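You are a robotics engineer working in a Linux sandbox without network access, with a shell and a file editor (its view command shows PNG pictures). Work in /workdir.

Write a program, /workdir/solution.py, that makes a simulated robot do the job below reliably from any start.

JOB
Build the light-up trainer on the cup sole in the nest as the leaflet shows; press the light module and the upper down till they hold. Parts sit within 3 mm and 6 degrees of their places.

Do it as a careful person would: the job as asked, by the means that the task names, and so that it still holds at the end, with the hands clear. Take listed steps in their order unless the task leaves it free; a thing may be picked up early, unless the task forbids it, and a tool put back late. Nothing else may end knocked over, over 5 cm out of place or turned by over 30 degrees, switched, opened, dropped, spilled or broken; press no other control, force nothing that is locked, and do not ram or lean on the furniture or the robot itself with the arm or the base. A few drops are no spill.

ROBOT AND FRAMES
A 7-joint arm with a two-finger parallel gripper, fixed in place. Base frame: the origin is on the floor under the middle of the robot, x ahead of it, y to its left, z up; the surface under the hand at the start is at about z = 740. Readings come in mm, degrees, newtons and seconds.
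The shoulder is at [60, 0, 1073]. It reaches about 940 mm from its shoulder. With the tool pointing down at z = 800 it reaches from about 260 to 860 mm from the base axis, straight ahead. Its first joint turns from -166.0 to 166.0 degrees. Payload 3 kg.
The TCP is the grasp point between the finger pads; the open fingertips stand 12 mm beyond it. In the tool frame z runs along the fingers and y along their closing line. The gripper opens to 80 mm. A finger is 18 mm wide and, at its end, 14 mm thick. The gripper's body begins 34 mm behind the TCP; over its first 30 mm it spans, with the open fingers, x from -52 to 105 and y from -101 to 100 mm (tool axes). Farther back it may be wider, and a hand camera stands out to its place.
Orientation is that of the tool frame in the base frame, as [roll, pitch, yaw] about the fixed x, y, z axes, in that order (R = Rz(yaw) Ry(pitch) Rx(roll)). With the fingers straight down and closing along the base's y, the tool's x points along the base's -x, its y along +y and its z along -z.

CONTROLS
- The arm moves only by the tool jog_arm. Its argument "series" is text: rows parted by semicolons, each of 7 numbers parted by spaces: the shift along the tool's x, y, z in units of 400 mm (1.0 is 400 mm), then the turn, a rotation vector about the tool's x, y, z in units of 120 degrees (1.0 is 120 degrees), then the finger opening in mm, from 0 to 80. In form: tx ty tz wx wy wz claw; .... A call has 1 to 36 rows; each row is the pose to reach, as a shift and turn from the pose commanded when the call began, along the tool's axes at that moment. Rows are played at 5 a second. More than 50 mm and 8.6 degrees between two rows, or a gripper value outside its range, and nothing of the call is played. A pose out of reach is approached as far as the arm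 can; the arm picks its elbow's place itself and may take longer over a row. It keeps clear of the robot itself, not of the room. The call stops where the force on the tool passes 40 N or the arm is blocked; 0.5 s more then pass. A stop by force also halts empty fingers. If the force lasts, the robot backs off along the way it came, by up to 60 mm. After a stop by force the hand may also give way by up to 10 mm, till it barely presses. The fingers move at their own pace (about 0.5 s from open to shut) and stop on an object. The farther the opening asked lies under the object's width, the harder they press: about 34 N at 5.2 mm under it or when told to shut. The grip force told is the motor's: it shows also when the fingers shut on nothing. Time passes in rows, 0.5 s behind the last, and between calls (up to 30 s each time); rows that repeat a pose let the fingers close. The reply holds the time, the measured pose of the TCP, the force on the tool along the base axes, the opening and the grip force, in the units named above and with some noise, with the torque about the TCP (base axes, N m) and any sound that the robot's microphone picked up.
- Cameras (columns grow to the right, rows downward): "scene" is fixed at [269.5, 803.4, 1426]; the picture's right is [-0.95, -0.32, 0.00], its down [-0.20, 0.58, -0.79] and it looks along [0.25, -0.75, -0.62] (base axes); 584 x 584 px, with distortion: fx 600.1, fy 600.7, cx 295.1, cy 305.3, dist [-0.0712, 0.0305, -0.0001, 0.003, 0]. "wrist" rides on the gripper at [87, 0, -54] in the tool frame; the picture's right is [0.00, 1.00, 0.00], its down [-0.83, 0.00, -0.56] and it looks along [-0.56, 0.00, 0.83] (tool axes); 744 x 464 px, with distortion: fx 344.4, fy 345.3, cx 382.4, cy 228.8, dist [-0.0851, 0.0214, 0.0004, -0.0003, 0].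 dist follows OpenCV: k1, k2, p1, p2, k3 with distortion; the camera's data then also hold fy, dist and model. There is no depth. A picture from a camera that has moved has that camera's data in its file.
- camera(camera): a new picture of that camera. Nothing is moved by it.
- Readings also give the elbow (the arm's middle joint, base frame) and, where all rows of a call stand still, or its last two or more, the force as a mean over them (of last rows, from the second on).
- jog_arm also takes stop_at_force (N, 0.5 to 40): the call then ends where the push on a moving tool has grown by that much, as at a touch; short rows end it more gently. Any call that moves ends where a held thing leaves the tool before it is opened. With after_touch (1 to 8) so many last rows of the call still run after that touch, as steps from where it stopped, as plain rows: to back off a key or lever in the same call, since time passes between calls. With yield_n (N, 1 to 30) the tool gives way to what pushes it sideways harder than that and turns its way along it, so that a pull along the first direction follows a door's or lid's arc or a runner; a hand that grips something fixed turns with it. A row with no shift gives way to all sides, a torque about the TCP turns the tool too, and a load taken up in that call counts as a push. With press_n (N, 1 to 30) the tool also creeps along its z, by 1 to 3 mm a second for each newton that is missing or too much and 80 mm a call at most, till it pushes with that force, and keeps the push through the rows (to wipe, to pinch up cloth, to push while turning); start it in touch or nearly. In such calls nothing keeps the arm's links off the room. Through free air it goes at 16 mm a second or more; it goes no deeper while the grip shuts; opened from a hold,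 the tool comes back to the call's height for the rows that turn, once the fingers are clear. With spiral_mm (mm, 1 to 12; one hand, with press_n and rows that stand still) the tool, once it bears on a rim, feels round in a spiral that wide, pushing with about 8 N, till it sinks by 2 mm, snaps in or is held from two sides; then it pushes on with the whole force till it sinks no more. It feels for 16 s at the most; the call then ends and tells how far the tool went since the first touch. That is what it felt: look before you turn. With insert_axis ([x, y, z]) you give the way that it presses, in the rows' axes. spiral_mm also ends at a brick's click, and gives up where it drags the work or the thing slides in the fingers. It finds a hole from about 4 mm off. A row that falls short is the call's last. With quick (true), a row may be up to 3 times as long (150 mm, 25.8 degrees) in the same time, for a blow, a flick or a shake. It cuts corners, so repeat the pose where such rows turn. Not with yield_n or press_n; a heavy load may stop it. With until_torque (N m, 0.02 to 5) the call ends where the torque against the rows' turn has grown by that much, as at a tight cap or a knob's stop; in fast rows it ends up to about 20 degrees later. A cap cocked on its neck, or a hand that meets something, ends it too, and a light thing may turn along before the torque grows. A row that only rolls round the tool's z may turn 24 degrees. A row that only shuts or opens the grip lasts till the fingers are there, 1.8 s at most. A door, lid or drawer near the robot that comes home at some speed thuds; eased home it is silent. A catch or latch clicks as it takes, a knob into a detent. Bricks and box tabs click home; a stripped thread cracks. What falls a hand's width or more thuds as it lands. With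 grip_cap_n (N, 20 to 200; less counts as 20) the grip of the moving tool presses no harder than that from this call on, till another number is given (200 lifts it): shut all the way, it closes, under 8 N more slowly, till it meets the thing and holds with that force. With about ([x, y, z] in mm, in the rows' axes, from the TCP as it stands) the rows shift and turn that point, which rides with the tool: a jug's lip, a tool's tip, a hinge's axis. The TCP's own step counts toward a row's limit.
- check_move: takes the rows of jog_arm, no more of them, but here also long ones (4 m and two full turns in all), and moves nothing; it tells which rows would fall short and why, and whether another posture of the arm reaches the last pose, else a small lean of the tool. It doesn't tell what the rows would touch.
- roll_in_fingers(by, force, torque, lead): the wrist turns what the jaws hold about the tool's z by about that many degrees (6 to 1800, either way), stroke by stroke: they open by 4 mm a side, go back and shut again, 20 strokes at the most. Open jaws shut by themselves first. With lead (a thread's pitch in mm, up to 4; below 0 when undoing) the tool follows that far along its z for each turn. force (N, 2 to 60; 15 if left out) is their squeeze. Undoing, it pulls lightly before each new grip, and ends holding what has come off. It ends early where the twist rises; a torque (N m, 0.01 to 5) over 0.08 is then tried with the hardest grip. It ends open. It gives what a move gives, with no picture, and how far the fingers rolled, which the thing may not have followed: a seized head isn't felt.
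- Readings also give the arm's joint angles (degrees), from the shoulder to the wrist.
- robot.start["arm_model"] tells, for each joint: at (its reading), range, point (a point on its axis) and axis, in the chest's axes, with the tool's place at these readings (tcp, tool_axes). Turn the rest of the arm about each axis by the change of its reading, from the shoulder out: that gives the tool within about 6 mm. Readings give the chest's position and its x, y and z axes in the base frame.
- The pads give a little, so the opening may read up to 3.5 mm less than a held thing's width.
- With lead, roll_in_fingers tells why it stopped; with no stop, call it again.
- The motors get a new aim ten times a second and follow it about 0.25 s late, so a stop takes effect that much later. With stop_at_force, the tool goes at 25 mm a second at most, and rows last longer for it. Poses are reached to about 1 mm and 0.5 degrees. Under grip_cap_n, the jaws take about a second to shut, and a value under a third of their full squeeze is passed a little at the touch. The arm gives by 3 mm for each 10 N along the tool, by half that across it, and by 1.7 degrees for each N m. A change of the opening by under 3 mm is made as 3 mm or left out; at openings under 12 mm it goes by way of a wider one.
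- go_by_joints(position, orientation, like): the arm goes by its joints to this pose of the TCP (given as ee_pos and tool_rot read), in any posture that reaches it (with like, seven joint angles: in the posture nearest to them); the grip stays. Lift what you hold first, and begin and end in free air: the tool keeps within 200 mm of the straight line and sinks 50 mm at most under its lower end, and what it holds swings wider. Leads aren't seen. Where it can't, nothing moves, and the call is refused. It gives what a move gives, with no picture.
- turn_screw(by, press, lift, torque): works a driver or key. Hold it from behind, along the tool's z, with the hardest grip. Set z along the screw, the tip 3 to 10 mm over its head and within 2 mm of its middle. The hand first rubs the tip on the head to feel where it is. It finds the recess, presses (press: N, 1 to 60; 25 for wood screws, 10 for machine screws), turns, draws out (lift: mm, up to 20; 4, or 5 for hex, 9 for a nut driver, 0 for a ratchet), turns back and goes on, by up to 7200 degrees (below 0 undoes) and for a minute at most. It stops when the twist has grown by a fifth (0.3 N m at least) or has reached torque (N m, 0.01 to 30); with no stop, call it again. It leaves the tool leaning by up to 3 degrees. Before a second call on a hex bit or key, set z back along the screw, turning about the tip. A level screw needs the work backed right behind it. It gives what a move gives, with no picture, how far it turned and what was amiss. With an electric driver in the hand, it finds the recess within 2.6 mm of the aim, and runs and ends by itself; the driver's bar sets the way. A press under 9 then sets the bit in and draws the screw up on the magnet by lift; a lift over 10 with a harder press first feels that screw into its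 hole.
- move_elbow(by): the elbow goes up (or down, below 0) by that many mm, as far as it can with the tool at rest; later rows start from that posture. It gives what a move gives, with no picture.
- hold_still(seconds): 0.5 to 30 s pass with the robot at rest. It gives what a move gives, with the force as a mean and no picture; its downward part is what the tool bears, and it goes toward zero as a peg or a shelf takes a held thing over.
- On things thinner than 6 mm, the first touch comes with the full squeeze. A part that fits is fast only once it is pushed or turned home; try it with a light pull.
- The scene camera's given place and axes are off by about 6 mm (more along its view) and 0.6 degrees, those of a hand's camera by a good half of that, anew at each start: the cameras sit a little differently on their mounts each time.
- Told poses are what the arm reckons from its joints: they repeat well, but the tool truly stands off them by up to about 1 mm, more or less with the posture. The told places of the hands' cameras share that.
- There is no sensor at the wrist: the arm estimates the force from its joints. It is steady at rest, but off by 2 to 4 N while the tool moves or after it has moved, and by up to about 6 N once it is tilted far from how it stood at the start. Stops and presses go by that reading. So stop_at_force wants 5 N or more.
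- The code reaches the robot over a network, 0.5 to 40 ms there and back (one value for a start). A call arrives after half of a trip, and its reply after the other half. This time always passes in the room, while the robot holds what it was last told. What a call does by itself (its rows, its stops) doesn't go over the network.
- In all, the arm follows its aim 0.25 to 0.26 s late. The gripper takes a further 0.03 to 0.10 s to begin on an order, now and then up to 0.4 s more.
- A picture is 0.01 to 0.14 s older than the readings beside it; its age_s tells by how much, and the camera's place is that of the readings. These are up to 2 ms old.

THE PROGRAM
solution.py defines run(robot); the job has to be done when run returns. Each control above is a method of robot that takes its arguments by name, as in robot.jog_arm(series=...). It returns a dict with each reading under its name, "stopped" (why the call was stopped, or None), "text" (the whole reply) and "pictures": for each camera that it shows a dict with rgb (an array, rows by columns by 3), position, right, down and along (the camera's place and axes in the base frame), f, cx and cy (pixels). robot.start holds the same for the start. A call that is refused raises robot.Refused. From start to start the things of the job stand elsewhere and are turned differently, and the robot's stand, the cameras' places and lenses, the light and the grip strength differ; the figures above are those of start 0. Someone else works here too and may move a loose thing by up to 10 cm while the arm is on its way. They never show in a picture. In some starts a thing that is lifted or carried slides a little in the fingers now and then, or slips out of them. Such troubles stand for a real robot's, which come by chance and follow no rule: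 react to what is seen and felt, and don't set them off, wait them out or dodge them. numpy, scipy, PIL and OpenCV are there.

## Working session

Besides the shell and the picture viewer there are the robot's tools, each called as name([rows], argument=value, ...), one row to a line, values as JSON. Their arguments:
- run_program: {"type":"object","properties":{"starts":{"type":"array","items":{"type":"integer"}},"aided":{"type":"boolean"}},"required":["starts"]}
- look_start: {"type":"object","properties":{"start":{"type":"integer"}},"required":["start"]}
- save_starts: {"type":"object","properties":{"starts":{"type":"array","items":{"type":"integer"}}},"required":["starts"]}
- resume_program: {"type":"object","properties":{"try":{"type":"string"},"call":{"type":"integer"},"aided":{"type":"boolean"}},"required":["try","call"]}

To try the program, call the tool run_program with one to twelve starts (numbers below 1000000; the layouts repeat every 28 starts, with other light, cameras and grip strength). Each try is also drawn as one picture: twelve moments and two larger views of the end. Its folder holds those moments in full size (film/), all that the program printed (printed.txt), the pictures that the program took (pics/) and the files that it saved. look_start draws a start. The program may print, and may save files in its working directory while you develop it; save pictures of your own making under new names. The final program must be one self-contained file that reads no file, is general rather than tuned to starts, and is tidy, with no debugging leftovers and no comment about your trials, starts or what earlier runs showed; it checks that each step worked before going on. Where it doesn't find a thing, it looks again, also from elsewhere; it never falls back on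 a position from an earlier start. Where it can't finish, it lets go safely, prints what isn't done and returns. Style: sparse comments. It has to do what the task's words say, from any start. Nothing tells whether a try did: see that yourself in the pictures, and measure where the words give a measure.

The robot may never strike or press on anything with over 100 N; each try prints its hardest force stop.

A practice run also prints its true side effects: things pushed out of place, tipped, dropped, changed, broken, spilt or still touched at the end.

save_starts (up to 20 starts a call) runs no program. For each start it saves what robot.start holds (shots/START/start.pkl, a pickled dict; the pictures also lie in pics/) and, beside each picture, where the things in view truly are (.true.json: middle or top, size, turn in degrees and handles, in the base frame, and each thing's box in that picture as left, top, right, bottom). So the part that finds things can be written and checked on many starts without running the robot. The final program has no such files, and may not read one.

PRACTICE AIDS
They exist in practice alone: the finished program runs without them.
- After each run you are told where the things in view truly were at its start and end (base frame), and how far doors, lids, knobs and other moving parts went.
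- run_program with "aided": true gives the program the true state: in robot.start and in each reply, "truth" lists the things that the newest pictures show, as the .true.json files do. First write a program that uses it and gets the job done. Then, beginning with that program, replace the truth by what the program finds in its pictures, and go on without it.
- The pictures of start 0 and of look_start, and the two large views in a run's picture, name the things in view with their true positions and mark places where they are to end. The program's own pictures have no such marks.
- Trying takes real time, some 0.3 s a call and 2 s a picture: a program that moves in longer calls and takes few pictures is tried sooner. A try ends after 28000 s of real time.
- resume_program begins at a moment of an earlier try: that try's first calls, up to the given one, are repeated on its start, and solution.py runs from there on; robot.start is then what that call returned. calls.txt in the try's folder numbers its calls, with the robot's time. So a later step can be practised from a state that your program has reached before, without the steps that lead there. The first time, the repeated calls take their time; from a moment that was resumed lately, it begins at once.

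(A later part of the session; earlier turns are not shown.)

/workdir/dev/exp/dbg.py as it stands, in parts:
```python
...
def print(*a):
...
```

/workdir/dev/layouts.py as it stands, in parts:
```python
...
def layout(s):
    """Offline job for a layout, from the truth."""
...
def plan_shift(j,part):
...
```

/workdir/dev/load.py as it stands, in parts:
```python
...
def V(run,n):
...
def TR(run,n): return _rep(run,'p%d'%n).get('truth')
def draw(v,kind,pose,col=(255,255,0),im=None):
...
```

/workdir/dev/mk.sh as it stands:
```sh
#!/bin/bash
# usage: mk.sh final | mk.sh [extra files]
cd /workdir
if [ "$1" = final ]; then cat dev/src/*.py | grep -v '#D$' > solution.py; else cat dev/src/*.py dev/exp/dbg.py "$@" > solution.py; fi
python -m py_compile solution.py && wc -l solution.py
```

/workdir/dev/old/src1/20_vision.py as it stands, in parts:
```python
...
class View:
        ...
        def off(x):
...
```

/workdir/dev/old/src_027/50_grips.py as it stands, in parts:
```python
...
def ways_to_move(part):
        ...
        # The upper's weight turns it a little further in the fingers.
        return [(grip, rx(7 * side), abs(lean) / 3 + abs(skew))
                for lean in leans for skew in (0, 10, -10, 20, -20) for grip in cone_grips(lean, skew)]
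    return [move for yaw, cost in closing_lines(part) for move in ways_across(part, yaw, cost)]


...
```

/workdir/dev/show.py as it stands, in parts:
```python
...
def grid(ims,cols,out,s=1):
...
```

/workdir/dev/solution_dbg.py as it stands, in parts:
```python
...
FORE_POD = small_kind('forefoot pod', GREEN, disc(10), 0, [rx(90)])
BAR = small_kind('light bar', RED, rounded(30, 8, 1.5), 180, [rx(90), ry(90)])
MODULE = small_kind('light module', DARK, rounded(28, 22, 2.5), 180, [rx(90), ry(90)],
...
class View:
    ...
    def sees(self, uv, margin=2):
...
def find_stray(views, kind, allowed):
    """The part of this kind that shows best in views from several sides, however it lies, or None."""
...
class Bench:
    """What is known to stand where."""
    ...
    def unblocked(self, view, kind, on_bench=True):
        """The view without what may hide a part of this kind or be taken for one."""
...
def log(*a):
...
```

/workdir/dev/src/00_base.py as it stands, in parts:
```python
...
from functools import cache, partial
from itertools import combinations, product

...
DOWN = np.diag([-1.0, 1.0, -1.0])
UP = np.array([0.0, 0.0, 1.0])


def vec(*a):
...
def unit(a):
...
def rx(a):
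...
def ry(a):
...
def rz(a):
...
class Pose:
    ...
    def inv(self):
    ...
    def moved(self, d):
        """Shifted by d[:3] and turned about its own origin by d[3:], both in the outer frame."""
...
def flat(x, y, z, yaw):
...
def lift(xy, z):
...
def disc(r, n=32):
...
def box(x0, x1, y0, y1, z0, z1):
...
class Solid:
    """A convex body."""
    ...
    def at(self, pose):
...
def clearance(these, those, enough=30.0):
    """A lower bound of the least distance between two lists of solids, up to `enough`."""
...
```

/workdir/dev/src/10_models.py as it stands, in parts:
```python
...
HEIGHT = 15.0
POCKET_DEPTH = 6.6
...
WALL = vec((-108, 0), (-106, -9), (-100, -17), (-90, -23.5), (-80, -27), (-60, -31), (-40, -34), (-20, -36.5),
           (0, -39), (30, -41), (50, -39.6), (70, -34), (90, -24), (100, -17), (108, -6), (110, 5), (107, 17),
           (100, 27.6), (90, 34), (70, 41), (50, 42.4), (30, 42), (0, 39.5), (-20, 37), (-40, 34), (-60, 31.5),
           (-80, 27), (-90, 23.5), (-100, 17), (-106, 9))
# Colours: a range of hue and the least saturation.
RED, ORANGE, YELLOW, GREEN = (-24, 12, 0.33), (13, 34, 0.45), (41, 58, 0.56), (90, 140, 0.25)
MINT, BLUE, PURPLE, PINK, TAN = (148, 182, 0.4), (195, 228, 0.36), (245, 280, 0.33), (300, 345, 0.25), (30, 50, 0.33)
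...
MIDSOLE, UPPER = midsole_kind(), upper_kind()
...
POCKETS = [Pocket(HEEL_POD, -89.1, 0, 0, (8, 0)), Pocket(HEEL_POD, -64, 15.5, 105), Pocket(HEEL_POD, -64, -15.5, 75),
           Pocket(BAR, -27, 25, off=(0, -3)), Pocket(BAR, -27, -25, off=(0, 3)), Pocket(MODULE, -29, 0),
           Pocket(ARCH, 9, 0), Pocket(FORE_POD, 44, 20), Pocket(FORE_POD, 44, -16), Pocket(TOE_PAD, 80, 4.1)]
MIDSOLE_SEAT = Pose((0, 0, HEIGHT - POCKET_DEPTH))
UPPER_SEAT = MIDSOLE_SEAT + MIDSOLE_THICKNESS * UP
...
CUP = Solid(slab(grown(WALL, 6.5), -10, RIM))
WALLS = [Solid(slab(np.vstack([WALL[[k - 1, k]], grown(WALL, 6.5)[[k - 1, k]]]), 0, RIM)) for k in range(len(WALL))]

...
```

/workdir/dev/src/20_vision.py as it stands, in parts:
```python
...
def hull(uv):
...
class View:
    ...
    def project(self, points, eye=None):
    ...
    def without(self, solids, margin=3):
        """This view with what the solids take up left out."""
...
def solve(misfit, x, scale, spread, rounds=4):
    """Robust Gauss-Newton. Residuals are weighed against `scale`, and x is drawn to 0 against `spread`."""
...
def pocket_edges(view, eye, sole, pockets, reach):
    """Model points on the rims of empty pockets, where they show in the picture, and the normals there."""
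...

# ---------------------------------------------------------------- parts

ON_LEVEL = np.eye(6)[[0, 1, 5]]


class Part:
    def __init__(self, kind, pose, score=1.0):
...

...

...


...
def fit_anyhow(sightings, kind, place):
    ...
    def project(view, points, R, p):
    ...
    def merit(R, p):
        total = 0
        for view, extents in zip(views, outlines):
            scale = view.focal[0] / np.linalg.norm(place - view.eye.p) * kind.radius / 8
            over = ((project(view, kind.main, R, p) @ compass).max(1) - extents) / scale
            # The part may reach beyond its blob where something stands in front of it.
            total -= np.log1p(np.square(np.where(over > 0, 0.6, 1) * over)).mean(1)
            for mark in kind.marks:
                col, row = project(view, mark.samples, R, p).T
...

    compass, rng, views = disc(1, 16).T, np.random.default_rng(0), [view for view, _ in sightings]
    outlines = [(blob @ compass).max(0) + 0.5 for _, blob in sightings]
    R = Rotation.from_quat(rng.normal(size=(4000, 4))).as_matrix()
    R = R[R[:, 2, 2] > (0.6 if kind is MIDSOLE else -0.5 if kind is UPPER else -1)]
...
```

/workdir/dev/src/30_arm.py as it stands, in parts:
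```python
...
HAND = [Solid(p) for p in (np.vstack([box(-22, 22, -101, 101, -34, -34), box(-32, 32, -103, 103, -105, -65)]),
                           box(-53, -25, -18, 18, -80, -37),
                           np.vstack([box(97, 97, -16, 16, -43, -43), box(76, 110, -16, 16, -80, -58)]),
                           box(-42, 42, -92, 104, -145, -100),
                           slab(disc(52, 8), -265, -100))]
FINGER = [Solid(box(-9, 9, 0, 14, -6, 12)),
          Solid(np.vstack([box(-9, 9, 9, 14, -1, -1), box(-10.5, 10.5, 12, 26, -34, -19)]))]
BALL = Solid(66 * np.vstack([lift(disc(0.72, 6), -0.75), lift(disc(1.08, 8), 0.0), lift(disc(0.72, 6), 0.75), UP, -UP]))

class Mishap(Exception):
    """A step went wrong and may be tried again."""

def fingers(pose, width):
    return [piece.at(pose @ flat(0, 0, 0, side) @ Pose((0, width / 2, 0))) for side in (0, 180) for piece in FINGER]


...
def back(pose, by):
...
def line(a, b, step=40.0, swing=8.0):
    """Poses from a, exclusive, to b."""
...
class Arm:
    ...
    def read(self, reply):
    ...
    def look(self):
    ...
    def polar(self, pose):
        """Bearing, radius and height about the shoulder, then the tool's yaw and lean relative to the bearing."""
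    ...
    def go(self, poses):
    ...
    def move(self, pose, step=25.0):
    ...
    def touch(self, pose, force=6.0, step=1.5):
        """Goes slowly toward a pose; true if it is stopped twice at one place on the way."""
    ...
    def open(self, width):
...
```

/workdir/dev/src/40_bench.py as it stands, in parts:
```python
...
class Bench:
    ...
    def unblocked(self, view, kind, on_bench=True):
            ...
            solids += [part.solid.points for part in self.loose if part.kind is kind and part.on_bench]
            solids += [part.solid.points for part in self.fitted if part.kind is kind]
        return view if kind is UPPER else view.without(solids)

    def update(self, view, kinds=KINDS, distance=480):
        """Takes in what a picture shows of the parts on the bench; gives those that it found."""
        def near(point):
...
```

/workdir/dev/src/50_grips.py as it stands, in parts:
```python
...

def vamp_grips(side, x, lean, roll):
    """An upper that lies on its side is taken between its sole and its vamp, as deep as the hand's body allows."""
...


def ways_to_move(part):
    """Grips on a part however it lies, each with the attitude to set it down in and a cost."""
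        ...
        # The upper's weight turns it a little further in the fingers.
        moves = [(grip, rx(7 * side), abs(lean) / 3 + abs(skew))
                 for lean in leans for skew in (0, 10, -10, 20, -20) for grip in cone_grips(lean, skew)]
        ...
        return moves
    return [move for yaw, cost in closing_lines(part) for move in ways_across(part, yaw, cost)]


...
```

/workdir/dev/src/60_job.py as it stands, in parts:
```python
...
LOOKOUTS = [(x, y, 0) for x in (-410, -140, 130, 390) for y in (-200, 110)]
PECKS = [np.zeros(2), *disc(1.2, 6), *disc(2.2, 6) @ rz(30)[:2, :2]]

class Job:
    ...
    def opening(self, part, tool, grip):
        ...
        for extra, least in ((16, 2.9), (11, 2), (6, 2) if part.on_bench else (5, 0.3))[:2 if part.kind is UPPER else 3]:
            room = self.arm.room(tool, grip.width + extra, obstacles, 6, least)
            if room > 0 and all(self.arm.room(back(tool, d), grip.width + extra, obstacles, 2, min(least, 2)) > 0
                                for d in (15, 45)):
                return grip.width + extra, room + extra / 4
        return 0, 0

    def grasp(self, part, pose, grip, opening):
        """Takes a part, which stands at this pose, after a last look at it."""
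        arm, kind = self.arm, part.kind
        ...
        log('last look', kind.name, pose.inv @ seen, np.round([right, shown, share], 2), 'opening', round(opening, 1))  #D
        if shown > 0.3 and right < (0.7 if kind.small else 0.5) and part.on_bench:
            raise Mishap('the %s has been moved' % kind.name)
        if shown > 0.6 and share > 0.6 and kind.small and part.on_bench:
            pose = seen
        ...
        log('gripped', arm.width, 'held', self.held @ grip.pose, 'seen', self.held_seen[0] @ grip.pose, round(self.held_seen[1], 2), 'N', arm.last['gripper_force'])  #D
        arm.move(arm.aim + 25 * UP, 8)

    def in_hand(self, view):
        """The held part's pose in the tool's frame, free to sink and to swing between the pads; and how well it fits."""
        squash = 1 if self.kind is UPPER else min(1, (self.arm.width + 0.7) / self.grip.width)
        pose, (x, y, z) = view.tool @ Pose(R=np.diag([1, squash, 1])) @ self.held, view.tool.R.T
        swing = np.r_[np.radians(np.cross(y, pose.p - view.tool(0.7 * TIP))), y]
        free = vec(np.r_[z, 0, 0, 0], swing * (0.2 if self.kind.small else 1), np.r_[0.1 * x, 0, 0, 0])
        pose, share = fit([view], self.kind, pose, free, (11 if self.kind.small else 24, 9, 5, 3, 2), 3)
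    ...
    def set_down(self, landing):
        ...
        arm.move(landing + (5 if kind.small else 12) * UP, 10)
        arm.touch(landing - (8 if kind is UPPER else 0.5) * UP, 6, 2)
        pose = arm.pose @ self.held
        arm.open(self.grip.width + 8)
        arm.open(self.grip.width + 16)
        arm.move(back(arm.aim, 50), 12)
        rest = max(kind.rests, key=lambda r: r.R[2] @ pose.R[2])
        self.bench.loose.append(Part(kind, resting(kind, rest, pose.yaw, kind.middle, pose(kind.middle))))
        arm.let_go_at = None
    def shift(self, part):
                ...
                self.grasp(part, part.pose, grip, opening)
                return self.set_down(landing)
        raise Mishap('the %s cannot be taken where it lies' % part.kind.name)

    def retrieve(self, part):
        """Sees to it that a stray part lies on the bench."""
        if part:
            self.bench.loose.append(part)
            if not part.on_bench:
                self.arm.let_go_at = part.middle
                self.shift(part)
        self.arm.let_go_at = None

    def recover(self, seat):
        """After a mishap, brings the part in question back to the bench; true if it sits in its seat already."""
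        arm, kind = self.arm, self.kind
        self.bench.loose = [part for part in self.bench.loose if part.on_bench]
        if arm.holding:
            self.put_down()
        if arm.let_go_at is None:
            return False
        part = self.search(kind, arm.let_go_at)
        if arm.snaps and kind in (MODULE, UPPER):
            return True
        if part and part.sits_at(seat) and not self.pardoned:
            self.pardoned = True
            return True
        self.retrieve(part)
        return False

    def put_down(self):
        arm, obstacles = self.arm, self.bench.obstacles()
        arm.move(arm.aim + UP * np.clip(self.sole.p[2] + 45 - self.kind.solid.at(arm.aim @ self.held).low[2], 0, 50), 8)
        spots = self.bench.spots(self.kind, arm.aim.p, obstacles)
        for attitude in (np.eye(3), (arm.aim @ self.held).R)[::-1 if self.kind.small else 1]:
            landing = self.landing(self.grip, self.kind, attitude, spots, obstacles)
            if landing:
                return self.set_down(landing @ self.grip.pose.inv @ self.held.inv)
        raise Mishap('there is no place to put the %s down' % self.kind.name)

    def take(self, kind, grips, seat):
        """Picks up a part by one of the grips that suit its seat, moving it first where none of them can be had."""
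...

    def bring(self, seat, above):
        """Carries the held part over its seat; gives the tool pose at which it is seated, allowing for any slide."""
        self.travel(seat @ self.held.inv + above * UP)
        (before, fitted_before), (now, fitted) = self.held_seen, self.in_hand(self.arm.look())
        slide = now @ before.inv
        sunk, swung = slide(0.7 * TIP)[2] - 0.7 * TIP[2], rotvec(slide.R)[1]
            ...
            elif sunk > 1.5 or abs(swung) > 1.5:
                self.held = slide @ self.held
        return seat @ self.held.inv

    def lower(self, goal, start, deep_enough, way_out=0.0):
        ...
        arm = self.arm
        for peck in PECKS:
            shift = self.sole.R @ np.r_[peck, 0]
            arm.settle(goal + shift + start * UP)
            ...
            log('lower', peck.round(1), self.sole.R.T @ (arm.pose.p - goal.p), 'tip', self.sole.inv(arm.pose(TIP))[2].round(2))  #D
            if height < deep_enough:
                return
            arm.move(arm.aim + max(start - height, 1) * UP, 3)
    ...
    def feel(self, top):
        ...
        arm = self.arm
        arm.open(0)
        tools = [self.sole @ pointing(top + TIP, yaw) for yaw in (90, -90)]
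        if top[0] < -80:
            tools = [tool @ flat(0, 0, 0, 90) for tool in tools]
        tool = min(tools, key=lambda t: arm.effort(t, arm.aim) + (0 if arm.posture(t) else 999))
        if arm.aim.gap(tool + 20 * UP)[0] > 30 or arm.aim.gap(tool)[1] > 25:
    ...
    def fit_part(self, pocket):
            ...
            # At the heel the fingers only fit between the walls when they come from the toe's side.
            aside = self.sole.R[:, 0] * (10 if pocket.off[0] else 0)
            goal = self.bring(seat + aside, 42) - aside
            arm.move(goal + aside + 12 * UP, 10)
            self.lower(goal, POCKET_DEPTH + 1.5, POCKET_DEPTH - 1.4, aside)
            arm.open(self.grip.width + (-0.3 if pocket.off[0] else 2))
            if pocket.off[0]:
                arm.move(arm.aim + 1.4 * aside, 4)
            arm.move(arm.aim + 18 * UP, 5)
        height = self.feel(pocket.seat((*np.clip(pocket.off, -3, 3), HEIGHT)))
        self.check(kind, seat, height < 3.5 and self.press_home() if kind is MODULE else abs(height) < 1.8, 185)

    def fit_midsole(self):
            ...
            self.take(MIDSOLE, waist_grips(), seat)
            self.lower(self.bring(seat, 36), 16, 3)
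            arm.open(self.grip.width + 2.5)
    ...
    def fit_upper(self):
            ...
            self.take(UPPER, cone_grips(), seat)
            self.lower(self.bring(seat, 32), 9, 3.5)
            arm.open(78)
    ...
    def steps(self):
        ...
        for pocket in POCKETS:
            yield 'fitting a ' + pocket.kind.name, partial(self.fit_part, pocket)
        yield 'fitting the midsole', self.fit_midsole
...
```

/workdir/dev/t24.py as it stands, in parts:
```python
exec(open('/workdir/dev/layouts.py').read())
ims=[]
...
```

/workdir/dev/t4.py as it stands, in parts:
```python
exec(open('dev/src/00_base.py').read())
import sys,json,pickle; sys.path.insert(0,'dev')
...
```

View /workdir/dev/a.png

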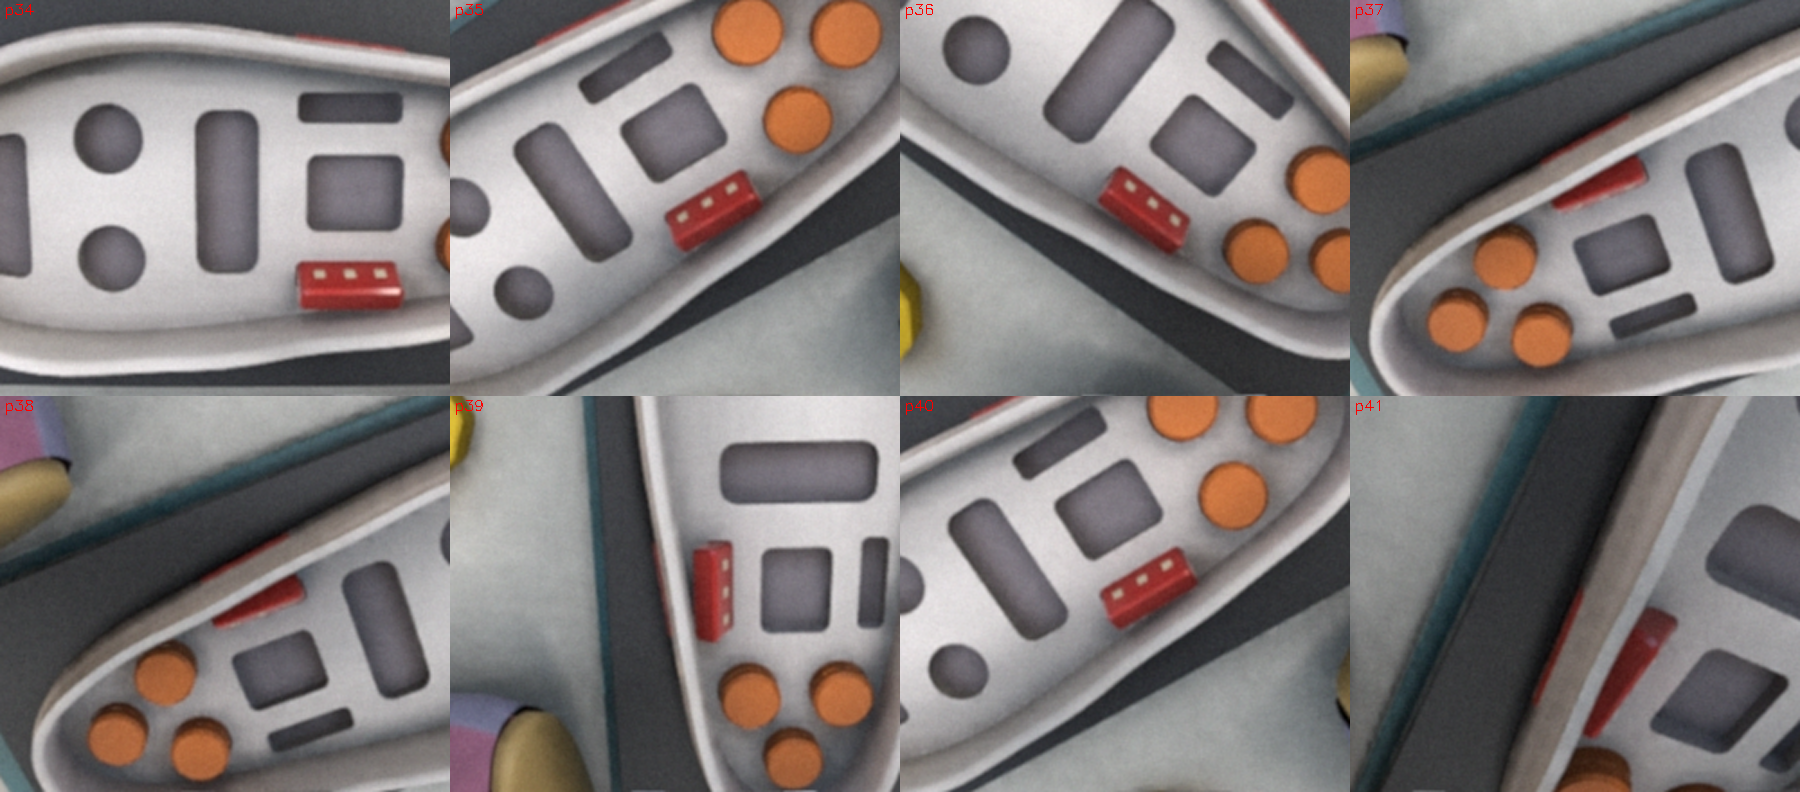

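```bash
cd /workdir; python - <<'E'
def sub(path, pairs):
    s=open(path).read()
    for a,b in pairs:
        assert s.count(a)==1,(path,a,s.count(a))
        s=s.replace(a,b)
    open(path,'w').write(s)
sub('dev/src/00_base.py',[("from itertools import","from heapq import heappop, heappush\nfrom itertools import")])
sub('dev/src/10_models.py',[("(-24, 12, 0.33), (13","(-38, 12, 0.28), (13")])
sub('dev/src/20_vision.py',[
('''# ---------------------------------------------------------------- parts
''','''def track_sole(view, sole, pockets):
    """The sole has a little play in the nest: its pose as the rims of these empty pockets show it."""
    def misfit(x):
        return np.sum((view.project(sole.moved(x @ ON_LEVEL)(P)) - uv) * n, 1)

    x = np.zeros(3)
    for reach in (6, 3, 2):
        P, uv, n = pocket_edges(view, view.eye, sole.moved(x @ ON_LEVEL), pockets, reach)
        if len(P) < 15:
            return sole
        x = solve(misfit, x, reach / 5, (0.7, 0.7, 0.15))
    log('track', x, len(P), round(np.median(abs(misfit(x))), 2))  #D
    return sole.moved(x @ ON_LEVEL) if np.median(abs(misfit(x))) < 0.5 else sole


# ---------------------------------------------------------------- parts
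'''),
('''ON_LEVEL = np.eye(6)[[0, 1, 5]]


class Part''','''class Part'''),
('''        for view, extents in zip(views, outlines):
            scale = view.focal[0] / np.linalg.norm(place - view.eye.p) * kind.radius / 8
            over = ((project(view, kind.main, R, p) @ compass).max(1) - extents) / scale
            # The part may reach beyond its blob where something stands in front of it.
            total -= np.log1p(np.square(np.where(over > 0, 0.6, 1) * over)).mean(1)
''','''        for view, extents, distance in zip(views, outlines, distances):
            scale = view.focal[0] / np.linalg.norm(place - view.eye.p) * kind.radius / 8
            uv = project(view, kind.main, R, p)
            short = np.maximum(extents - (uv @ compass).max(1), 0)
            beyond = map_coordinates(distance, uv.T[::-1], order=1).T
            total -= np.log1p(np.square(short / scale)).mean(1) + np.log1p(np.square(beyond / scale)).mean(1)
'''),
('''    outlines = [(blob @ compass).max(0) + 0.5 for _, blob in sightings]
''','''    outlines, distances = [(blob @ compass).max(0) + 0.5 for _, blob in sightings], []
    for view, blob in sightings:
        other = np.uint8(~view.hidden)
        other[blob[:, 1], blob[:, 0]] = 0
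        distances.append(cv2.distanceTransform(other, cv2.DIST_L2, 3))
'''),
])
sub('dev/src/00_base.py',[("UP = np.array([0.0, 0.0, 1.0])\n","UP = np.array([0.0, 0.0, 1.0])\nON_LEVEL = np.eye(6)[[0, 1, 5]]\n")])
sub('dev/src/30_arm.py',[
('''FINGER = [Solid(box(-9, 9, 0, 14, -6, 12)),
          Solid(np.vstack([box(-9, 9, 9, 14, -1, -1), box(-10.5, 10.5, 12, 26, -34, -19)]))]
''','''SHANK = np.vstack([box(-9, 9, 9, 14, -1, -1), box(-10.5, 10.5, 12, 26, -34, -19)])
'''),
('''def fingers(pose, width):
    return [piece.at(pose @ flat(0, 0, 0, side) @ Pose((0, width / 2, 0))) for side in (0, 180) for piece in FINGER]
''','''@cache
def finger_solids(width):
    """The pads with the gap between them, and the shanks."""
    half = width / 2 + 14
    return [Solid(box(-9, 9, -half, half, -6, 12))] + [Solid((SHANK + (0, width / 2, 0)) * (1, s, 1)) for s in (1, -1)]


def fingers(pose, width):
    return [piece.at(pose) for piece in finger_solids(round(width, 1))]
'''),
])
sub('dev/src/40_bench.py',[
('''            solids += [part.solid.points for part in self.fitted if part.kind is kind]
''','''            solids += [part.solid.points for part in self.fitted if part.kind is kind]
            if kind.small:
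                sight = unit(self.sole.inv(view.eye.p) - lift(WALL, 0.0))
                solids += [wall.points for wall, s, n in zip(self.walls, sight, OUTWARD) if s[:2] @ n > -0.08]
'''),
])
sub('dev/src/10_models.py',[
('''WALLS = [Solid''','''OUTWARD = unit(WALL - np.roll(WALL, 1, 0))[:, ::-1] * (1, -1)
WALLS = [Solid'''),
])
s=open('dev/src/50_grips.py').read()
a=s.index('def vamp_grips'); b=s.index('def ways_to_move')
s=s[:a]+'''def vamp_grips(part):
    """Grips between the sole and the vamp of an upper that lies on its side, the deepest and squarest first."""
    side, grips = np.sign(part.pose.R[2, 1]), []
    for x, lean, roll in product((40, 55, 70), (0, 15, 30, -10), (0, 10, 20, 30, 40)):
        height = np.interp(x, (40, 70), (56, 44))
        for grip in both_ways(Pose((x, 10 * side, height / 2), rx(-side * (90 + roll)) @ DOWN @ ry(lean)), 0):
            for by in range(-2, 22, 2):
                if clearance([piece.at(back(grip.pose, by)) for piece in HAND], [UPPER.body], 4) >= 4:
                    grips.append((by + roll / 2 + x / 10, Grip(back(grip.pose, by), height + 8, 12)))
                    break
    return [grip for _, grip in sorted(grips, key=lambda g: g[0])]


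'''+s[b:]
a=s.index("        moves = [(grip, rx(7 * side)"); b=s.index("    return [move for yaw")
s=s[:a]+'''        return [(grip, rx(7 * side), abs(lean) / 3 + abs(skew))
                for lean in leans for skew in (0, 10, -10, 20, -20) for grip in cone_grips(lean, skew)]
'''+s[b:]
open('dev/src/50_grips.py','w').write(s)

sub('dev/src/60_job.py',[
("PECKS = [np.zeros(2), *disc(1.2, 6), *disc(2.2, 6) @ rz(30)[:2, :2]]","PECKS = [np.zeros(2), *disc(1.2, 6), np.zeros(2), *disc(2.2, 6) @ rz(30)[:2, :2]]"),
('''            room = self.arm.room(tool, grip.width + extra, obstacles, 6, least)
            if room > 0 and all(self.arm.room(back(tool, d), grip.width + extra, obstacles, 2, min(least, 2)) > 0
                                for d in (15, 45)):
                return grip.width + extra, room + extra / 4
''','''            width = min(grip.width + extra, 80)
            room = self.arm.room(tool, width, obstacles, 6, least)
            if room > 0 and all(self.arm.room(back(tool, d), width, obstacles, 2, min(least, 2)) > 0 for d in (15, 45)):
                return width, room + extra / 4
'''),
('''    def grasp(self, part, pose, grip, opening):
        """Takes a part, which stands at this pose, after a last look at it."""''','''    def grasp(self, part, pose, grip, opening, rise=25):
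        """Takes a part, which stands at this pose, after a last look at it."""'''),
('''        if shown > 0.3 and right < (0.7 if kind.small else 0.5) and part.on_bench:
            raise Mishap('the %s has been moved' % kind.name)
''','''        if shown > 0.3 and right < (0.7 if kind.small else 0.5) and right + share < 1.1:
            raise Mishap('the %s is not where it was seen' % kind.name)
'''),
("        arm.move(arm.aim + 25 * UP, 8)\n\n    def in_hand","        arm.move(arm.aim + rise * UP, 8)\n\n    def in_hand"),
("(x, y, z) = view.tool @","(_, y, z) = view.tool @"),
(", np.r_[0.1 * x, 0, 0, 0])",")"),
('''        arm.touch(landing - (8 if kind is UPPER else 0.5) * UP, 6, 2)
        pose = arm.pose @ self.held
''','''        arm.touch(landing - (8 if kind is UPPER else 0.5) * UP, 6, 2)
        self.leave()

    def leave(self):
        """Lets go of a part that is down on the bench."""
        arm, kind, pose = self.arm, self.kind, self.arm.pose @ self.held
'''),
('''                return self.set_down(landing)
        raise Mishap('the %s cannot be taken where it lies' % part.kind.name)
''','''                return self.set_down(landing)
        if part.kind is UPPER and part.on_bench and not part.upright:
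            return self.slide(part)
        raise Mishap('the %s cannot be taken where it lies' % part.kind.name)

    def slide(self, part):
        """Draws the upper over the bench by its vamp, since it would swing if it were lifted there."""
        arm, grips = self.arm, vamp_grips(part)
        grips = [grip for grip in grips if self.opening(part, part.pose @ grip.pose, grip)[0]]
        for grip in grips[2 * self.setbacks % max(len(grips), 1):][:24:3]:
            tool = part.pose @ grip.pose
            way = self.way_over_bench(part, tool + 5 * UP)
            if way:
                log('slide', grip.pose, [arm.polar(w).round()[[0, 1, 3]].tolist() for w in way])  #D
                self.grasp(part, part.pose, grip, self.opening(part, tool, grip)[0], 5)
                try:
                    return arm.go([pose for a, b in zip(way, way[1:]) for pose in line(a, b, 12, 4)] + [way[-1] - 5 * UP])
                finally:
                    self.leave()
        raise Mishap('the upper cannot be reached')

    def way_over_bench(self, part, tool):
        """Tool poses that take the upper round what stands in its way, till it lies free with its cone in easy reach."""
        arm, obstacles = self.arm, self.bench.obstacles(part)
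        load, cone = part.solid.at(tool.inv), tool.inv(part.pose(UPPER.patches[0].middle))
        least = min(clearance([part.solid], obstacles[1:]) - 2, 12)
        queue, seen = [(0, [(0, 0, 0)])], set()
        while queue and len(seen) < 1500:
            cost, way = heappop(queue)
            if way[-1] in seen:
                continue
            seen.add(way[-1])
            poses = [tool.moved(vec(*node) * (20, 20, 8) @ ON_LEVEL) for node in way]
            room = clearance([load.at(poses[-1])], obstacles[1:], 50)
            if room < least or not self.bench.within(poses[-1].p) or arm.room(poses[-1], 70, obstacles, 2, 2, 4) < 0:
                continue
            left = max(np.linalg.norm((poses[-1](cone) - arm.shoulder)[:2]) - 720, 0) + 50 - room
            if left < 1 and len(way) > 1:
                return poses
            for step in product((-1, 0, 1), repeat=3):
                heappush(queue, (left + 6 * len(way) + np.linalg.norm(step), way + [tuple(np.add(way[-1], step))]))
        return None
'''),
('''    def bring(self, seat, above):
        """Carries the held part over its seat; gives the tool pose at which it is seated, allowing for any slide."""
        self.travel(seat @ self.held.inv + above * UP)
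        (before, fitted_before), (now, fitted) = self.held_seen, self.in_hand(self.arm.look())
''','''    def bring(self, seat, above, empty=()):
        """Carries the held part over its seat; gives the tool pose at which it is seated, allowing for any slide."""
        self.travel(self.sole @ (seat + above) @ self.held.inv)
        view = self.arm.look()
        (before, fitted_before), (now, fitted) = self.held_seen, self.in_hand(view)
        if empty:
            solids = [(view.tool @ now)(self.kind.points)] + [part.solid.points for part in self.bench.fitted]
            self.sole = track_sole(view.without(solids), self.sole, empty)
'''),
('''                self.held = slide @ self.held
        return seat @ self.held.inv
''','''                self.held = slide @ self.held
        return self.sole @ seat @ self.held.inv
'''),
('''        for peck in PECKS:
''','''        for n, peck in enumerate(PECKS):
'''),
('''            if height < deep_enough:
''','''            if height < deep_enough + (0.9 if n > 6 else 0):
'''),
('''        arm.open(0)
        tools =''','''        arm.open(0)
        if arm.width > 3:
            arm.holding = True
            raise Mishap('the %s is still between the fingers' % self.kind.name)
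        tools ='''),
('''            aside = self.sole.R[:, 0] * (10 if pocket.off[0] else 0)
            goal = self.bring(seat + aside, 42) - aside
            arm.move(goal + aside + 12 * UP, 10)
            self.lower(goal, POCKET_DEPTH + 1.5, POCKET_DEPTH - 1.4, aside)
            arm.open(self.grip.width + (-0.3 if pocket.off[0] else 2))
            if pocket.off[0]:
                arm.move(arm.aim + 1.4 * aside, 4)
            arm.move(arm.aim + 18 * UP, 5)
        height = self.feel(pocket.seat((*np.clip(pocket.off, -3, 3), HEIGHT)))
        self.check(kind, seat, height''','''            inward = 10 if pocket.off[0] else 0
            goal = self.bring(pocket.seat, vec(inward, 0, 42), POCKETS[POCKETS.index(pocket):])
            aside = self.sole.R[:, 0] * inward
            arm.move(goal + aside + 28 * UP, 10)
            if arm.touch(goal + aside + 12 * UP, 8, 4):
                raise Mishap('something lies in the way of the %s' % kind.name)
            self.lower(goal, POCKET_DEPTH + 1.5, 4.5, aside)
            arm.open(self.grip.width + (3.5 if inward else 2))
            if inward:
                arm.move(arm.aim + 2 * aside, 4)
                if arm.width < self.grip.width + 2:
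                    arm.move(arm.aim + aside, 4)
            arm.move(arm.aim + 18 * UP, 5)
        height = self.feel(pocket.seat((*np.clip(pocket.off, -3, 3), HEIGHT)))
        self.check(kind, self.sole @ pocket.seat, height'''),
("self.lower(self.bring(seat, 36), 16, 3)","self.lower(self.bring(MIDSOLE_SEAT, 36 * UP), 16, 3)"),
("self.lower(self.bring(seat, 32), 9, 3.5)","self.lower(self.bring(UPPER_SEAT, 32 * UP), 9, 3.5)"),
("yield 'fitting a ' + pocket.kind.name","yield 'fitting the ' + pocket.kind.name"),
])
E
cat > dev/t23.py <<'E'
exec(open('/workdir/dev/layouts.py').read())
ims=[]
for s in (1,2,3,5,6,8,14,16,19,21,23,24):
    j=layout(s); j.bench.loose=[p for p in j.bench.loose if p.kind is UPPER]; u=j.bench.loose[0]; F=j.bench.frame.inv
    t=time.time(); grips=[g for g in vamp_grips(u) if j.opening(u,u.pose@g.pose,g)[0]]; way=None
    for n,g in enumerate(grips[:24:3]):
        way=j.way_over_bench(u,u.pose@g.pose+5*UP)
        if way: break
    print(s,len(grips),n,g.pose,way and len(way),round(time.time()-t,1),end=' ')
    im=np.full((380,500,3),255,np.uint8); px=lambda P:np.int32(F(P)[:,:2]*(0.45,-0.45)+(300,190))
    def poly(P,c): uv=px(P); cv2.polylines(im,[uv[hull(uv)]],True,c,1,cv2.LINE_AA)
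    for so in j.bench.nest+[j.bench.cup]: poly(so.points,(0,0,0))
    poly(j.bench.frame(LEAFLET.points),(150,150,0))
    for w in way or []: poly((w@g.pose.inv)(UPPER.points),(200,150,200))
    poly(u.solid.points,(200,0,200))
    if way:
        u2=Part(UPPER,way[-1]@g.pose.inv-5*UP); j.bench.loose=[u2]; poly(u2.solid.points,(0,160,0)); print(plan_shift(j,u2))
    else: print()
    cv2.putText(im,str(s),(4,14),0,0.5,(255,0,0)); ims.append(im)
grid(ims,3,'dev/a.png')
E
python dev/t23.py
```

```text
1 62 0 (70.5 11.9 21.7 | -80.3 2.6 165.2) 12 0.5 (30, [72.0, 726.0, 763.0, 177.0, 6.0, 6.0], [80.0, 611.0, 858.0, 70.0, -78.0, 29.0])
2 44 0 (40.0 17.9 26.6 | -80.0 0.0 180.0) 15 0.5 (22, [60.0, 693.0, 763.0, 140.0, 24.0, 20.0], [70.0, 610.0, 858.0, 50.0, -44.0, 37.0])
3 61 0 (71.0 11.7 22.0 | -90.0 0.0 150.0) 15 0.5 (26, [37.0, 719.0, 763.0, 202.0, -2.0, 19.0], [41.0, 579.0, 858.0, 79.0, -70.0, 13.0])
5 38 0 (70.0 10.0 22.0 | -90.0 0.0 165.0) 19 0.4 (16, [-10.0, 719.0, 763.0, 104.0, -48.0, -6.0], [-23.0, 672.0, 858.0, -7.0, -5.0, -41.0])
6 40 0 (40.0 17.9 26.6 | -80.0 0.0 180.0) 23 0.7 (26, [31.0, 725.0, 763.0, 145.0, 15.0, 11.0], [36.0, 620.0, 858.0, 84.0, -71.0, 8.0])
8 8 0 (36.9 26.7 21.9 | -70.3 -3.4 -170.6) 10 0.6 (30, [28.0, 712.0, 763.0, 134.0, 8.0, 0.0], [34.0, 611.0, 858.0, 86.0, -83.0, 5.0])
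14 5 0 (40.0 22.1 21.0 | -60.0 0.0 180.0) 16 0.7 (26, [86.0, 724.0, 763.0, 149.0, 14.0, 12.0], [95.0, 614.0, 858.0, 85.0, -71.0, 6.0])
16 58 0 (71.0 11.7 22.0 | -90.0 0.0 150.0) 19 0.6 (30, [76.0, 727.0, 763.0, 27.0, 2.0, 8.0], [75.0, 683.0, 858.0, 45.0, 59.0, -59.0])
19 10 0 (36.9 26.7 21.9 | -70.3 -3.4 -170.6) 9 0.6 (26, [31.0, 721.0, 763.0, 143.0, 15.0, 11.0], [36.0, 620.0, 858.0, 84.0, -71.0, 8.0])
21 28 0 (70.0 17.5 19.3 | -70.0 0.0 180.0) 16 0.6 (26, [78.0, 712.0, 763.0, 154.0, 13.0, 14.0], [89.0, 609.0, 858.0, 61.0, -62.0, 35.0])
23 51 0 (40.0 14.0 28.0 | -90.0 0.0 180.0) 12 0.5 (26, [74.0, 716.0, 763.0, 149.0, 14.0, 13.0], [83.0, 625.0, 858.0, 67.0, -65.0, 28.0])
24 24 0 (70.0 17.5 19.3 | -70.0 0.0 180.0) 17 0.6 (26, [71.0, 715.0, 763.0, 154.0, 13.0, 14.0], [77.0, 611.0, 858.0, 73.0, -68.0, 21.0])
```

View /workdir/dev/a.png

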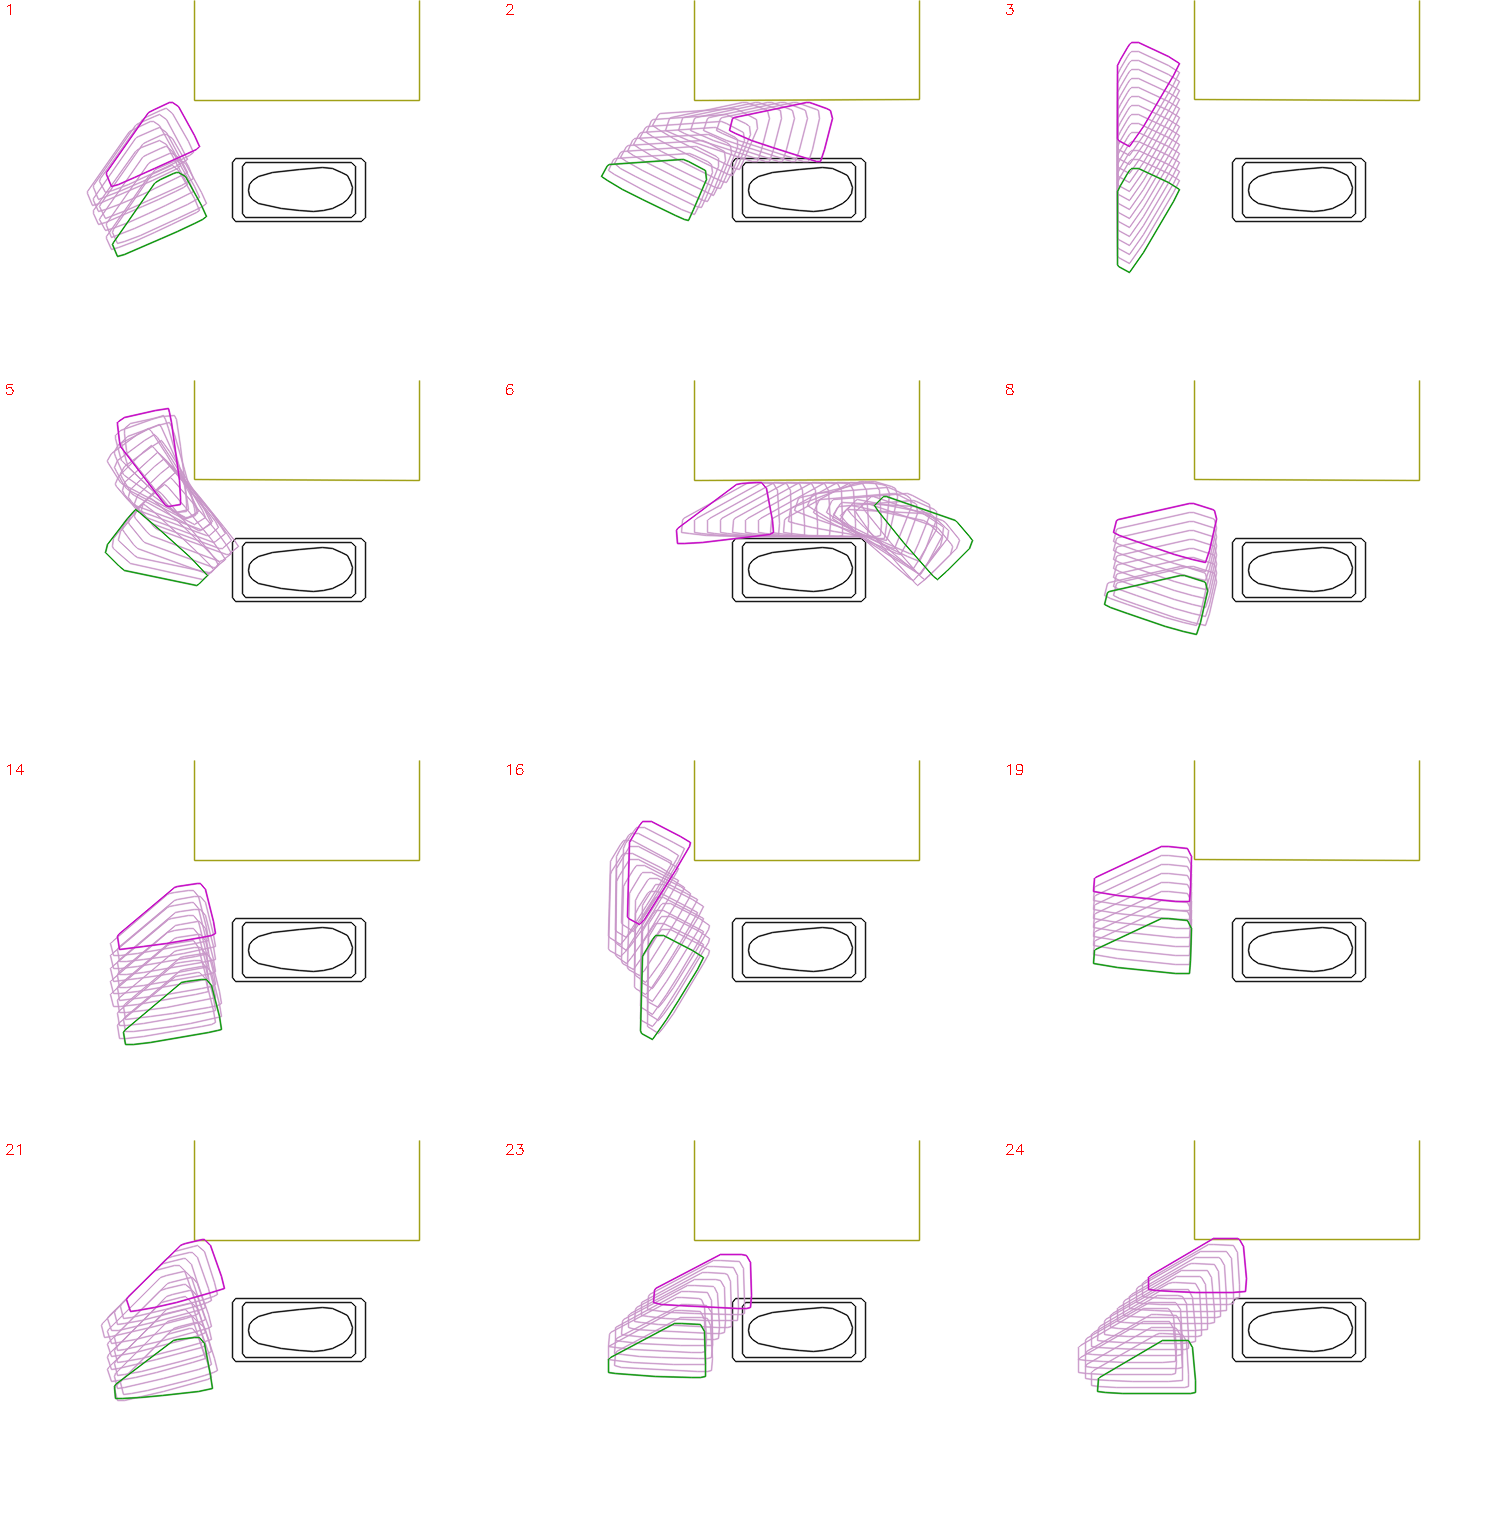

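```bash
cd /workdir; cat > dev/t25.py <<'E'
exec(open('/workdir/dev/load.py').read())
L=open('runs/027_start6/printed.txt').read().split('\n')[1]; print(L)
import re
n=[float(x) for x in re.findall(r'-?\d+\.\d+',L)]
sole=flat(n[6],n[7],n[8],n[11]); b=Bench(sole,vec(60,0,1073))
def log(*a): print(*a)
ims=[]
for ns in ((35,36,37),(38,39,40)):
    vs=[b.unblocked(V('27:6',k),BAR,False) for k in ns]
    t=time.time(); p=find_stray(vs,BAR,b.within); print(time.time()-t, sole.inv@p.pose, sole.inv(p.middle), p.score)
    for v in vs:
        im=draw(v,BAR,p.pose); im[v.hidden]=im[v.hidden]*0.6+(0,0,80); ims.append(cv2.resize(im[120:340,250:500],None,fx=2,fy=2))
for k in (69,74,79): ims.append(cv2.resize(V('27:0',k).pic['rgb'][120:340,250:500],None,fx=2,fy=2))
grid(ims,3,'dev/a.png')
E
python dev/t25.py; dev/mk.sh
```

```text
   22 p6 calibrated (-4.9 0.6 9.1 | -0.1 0.0 0.1) (362.0 570.3 761.4 | 0.0 0.0 -44.9) 0.17519246406026592
strays [((396.1 697.4 786.3 | 44.3 -8.9 -124.1), np.float64(0.57)), ((360.6 607.7 756.6 | -18.5 -1.0 -44.9), np.float64(0.94))]
0.6159248352050781 (-27.4 25.5 -4.8 | -18.5 -1.0 -0.0) [-27.54  27.88   2.32] 0.9431662087912087
strays [((395.4 697.3 787.6 | -52.4 15.1 48.7), np.float64(0.6)), ((360.5 607.6 756.9 | 18.4 0.9 134.5), np.float64(0.85)), ((377.1 712.9 738.4 | 0.7 27.3 100.3), np.float64(0.41))]
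0.8825197219848633 (-27.4 25.3 -4.5 | 18.4 0.9 179.4) [-27.47  27.69   2.66] 0.8536474165883675
1674 solution.py
```

View /workdir/dev/a.png

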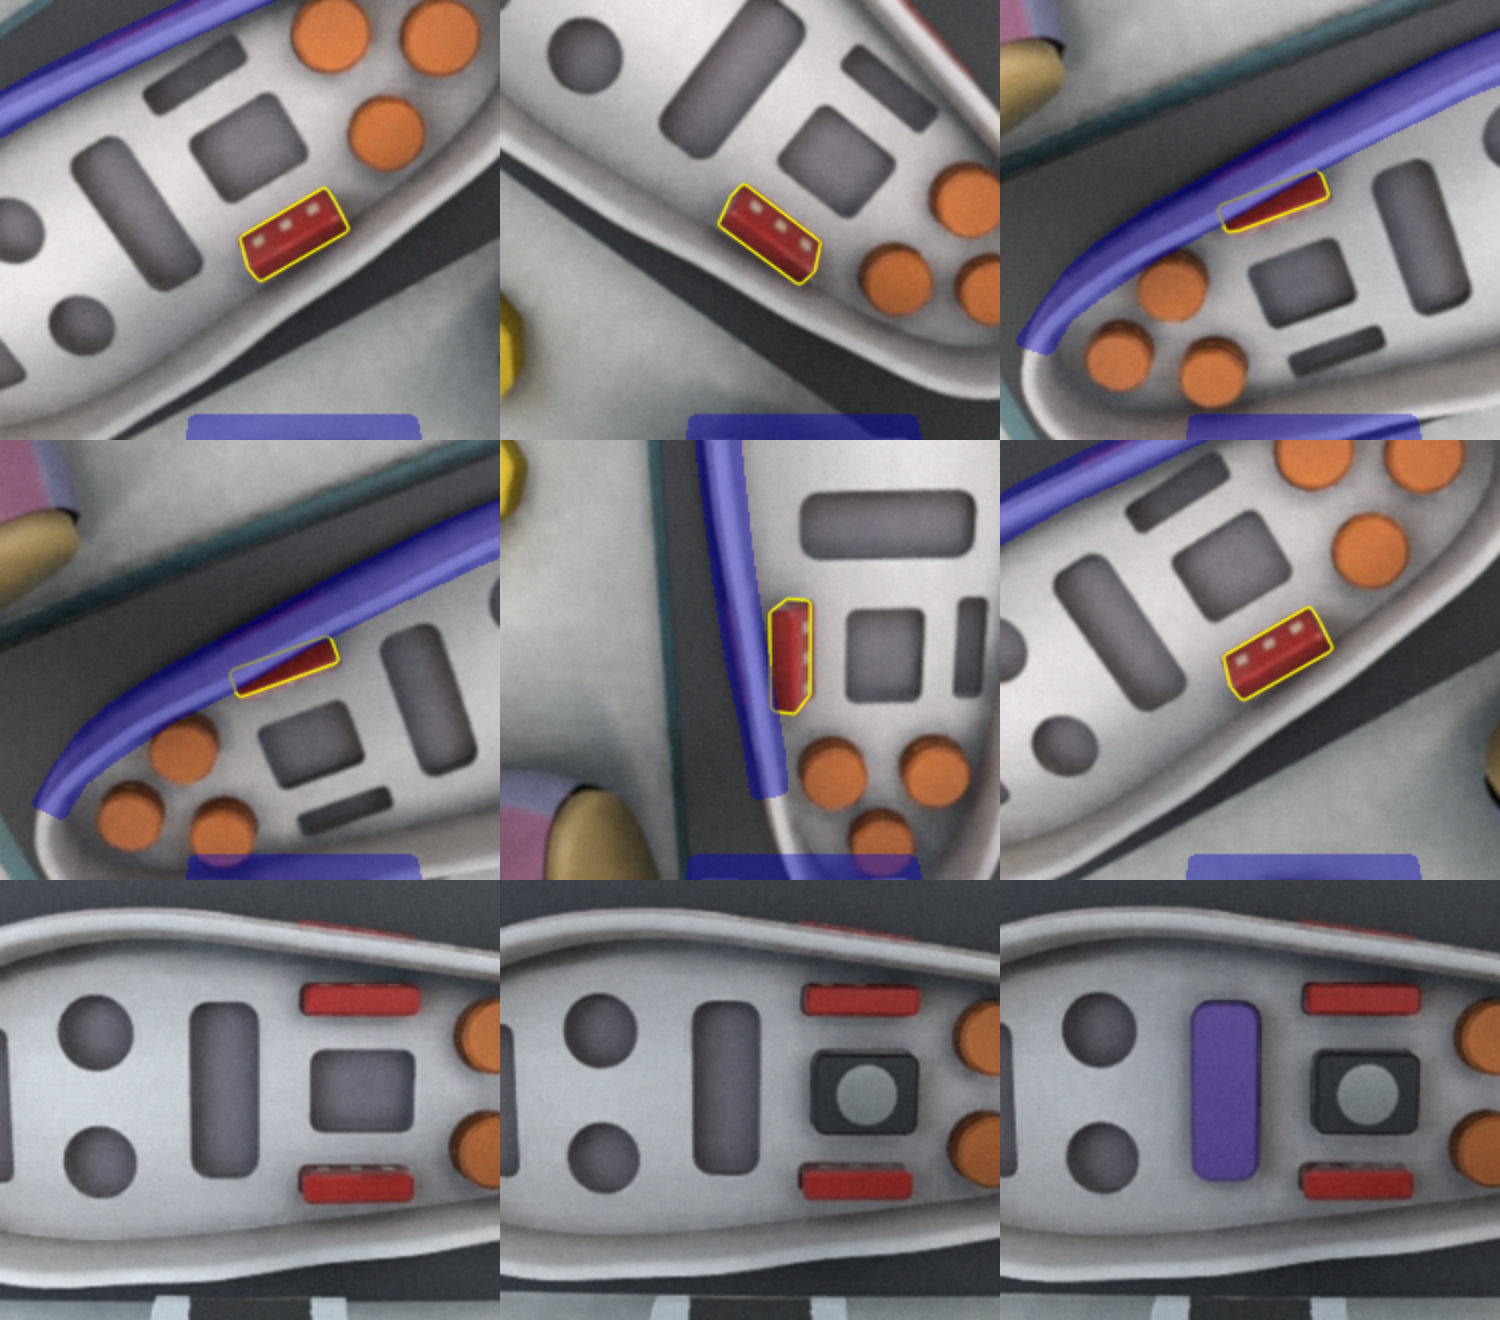

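```bash
cd /workdir; python - <<'E'
exec(open('/workdir/dev/load.py').read())
ims={1:[],-1:[]}
for run in ('27:0','27:22','27:1'):
  for n in range(2,60):
    try: v=V(run,n); T=TR(run,n)
    except Exception: continue
    for t in T or []:
        if t['name']=='light bar' and t['tilt']==0 and t['centre'][2]<750:
            P=flat(*t['centre'],t['yaw']); e=P.inv(v.eye.p); d=np.linalg.norm(e)
            uv=v.project(P.p)[0]
            if d<260 and abs(e[1])/d>0.45 and v.sees(uv[None],30)[0]:
                c,r=np.int32(uv); im=cv2.resize(v.pic['rgb'][r-30:r+30,c-30:c+30],None,fx=3,fy=3); cv2.putText(im,'%+d'%np.sign(e[1]),(2,14),0,0.5,(0,0,255)); ims[int(np.sign(e[1]))].append(im)
print({k:len(v) for k,v in ims.items()})
grid(ims[1][:8]+ims[-1][:8],8,'dev/a.png')
E
```

```text
{1: 12, -1: 9}
```

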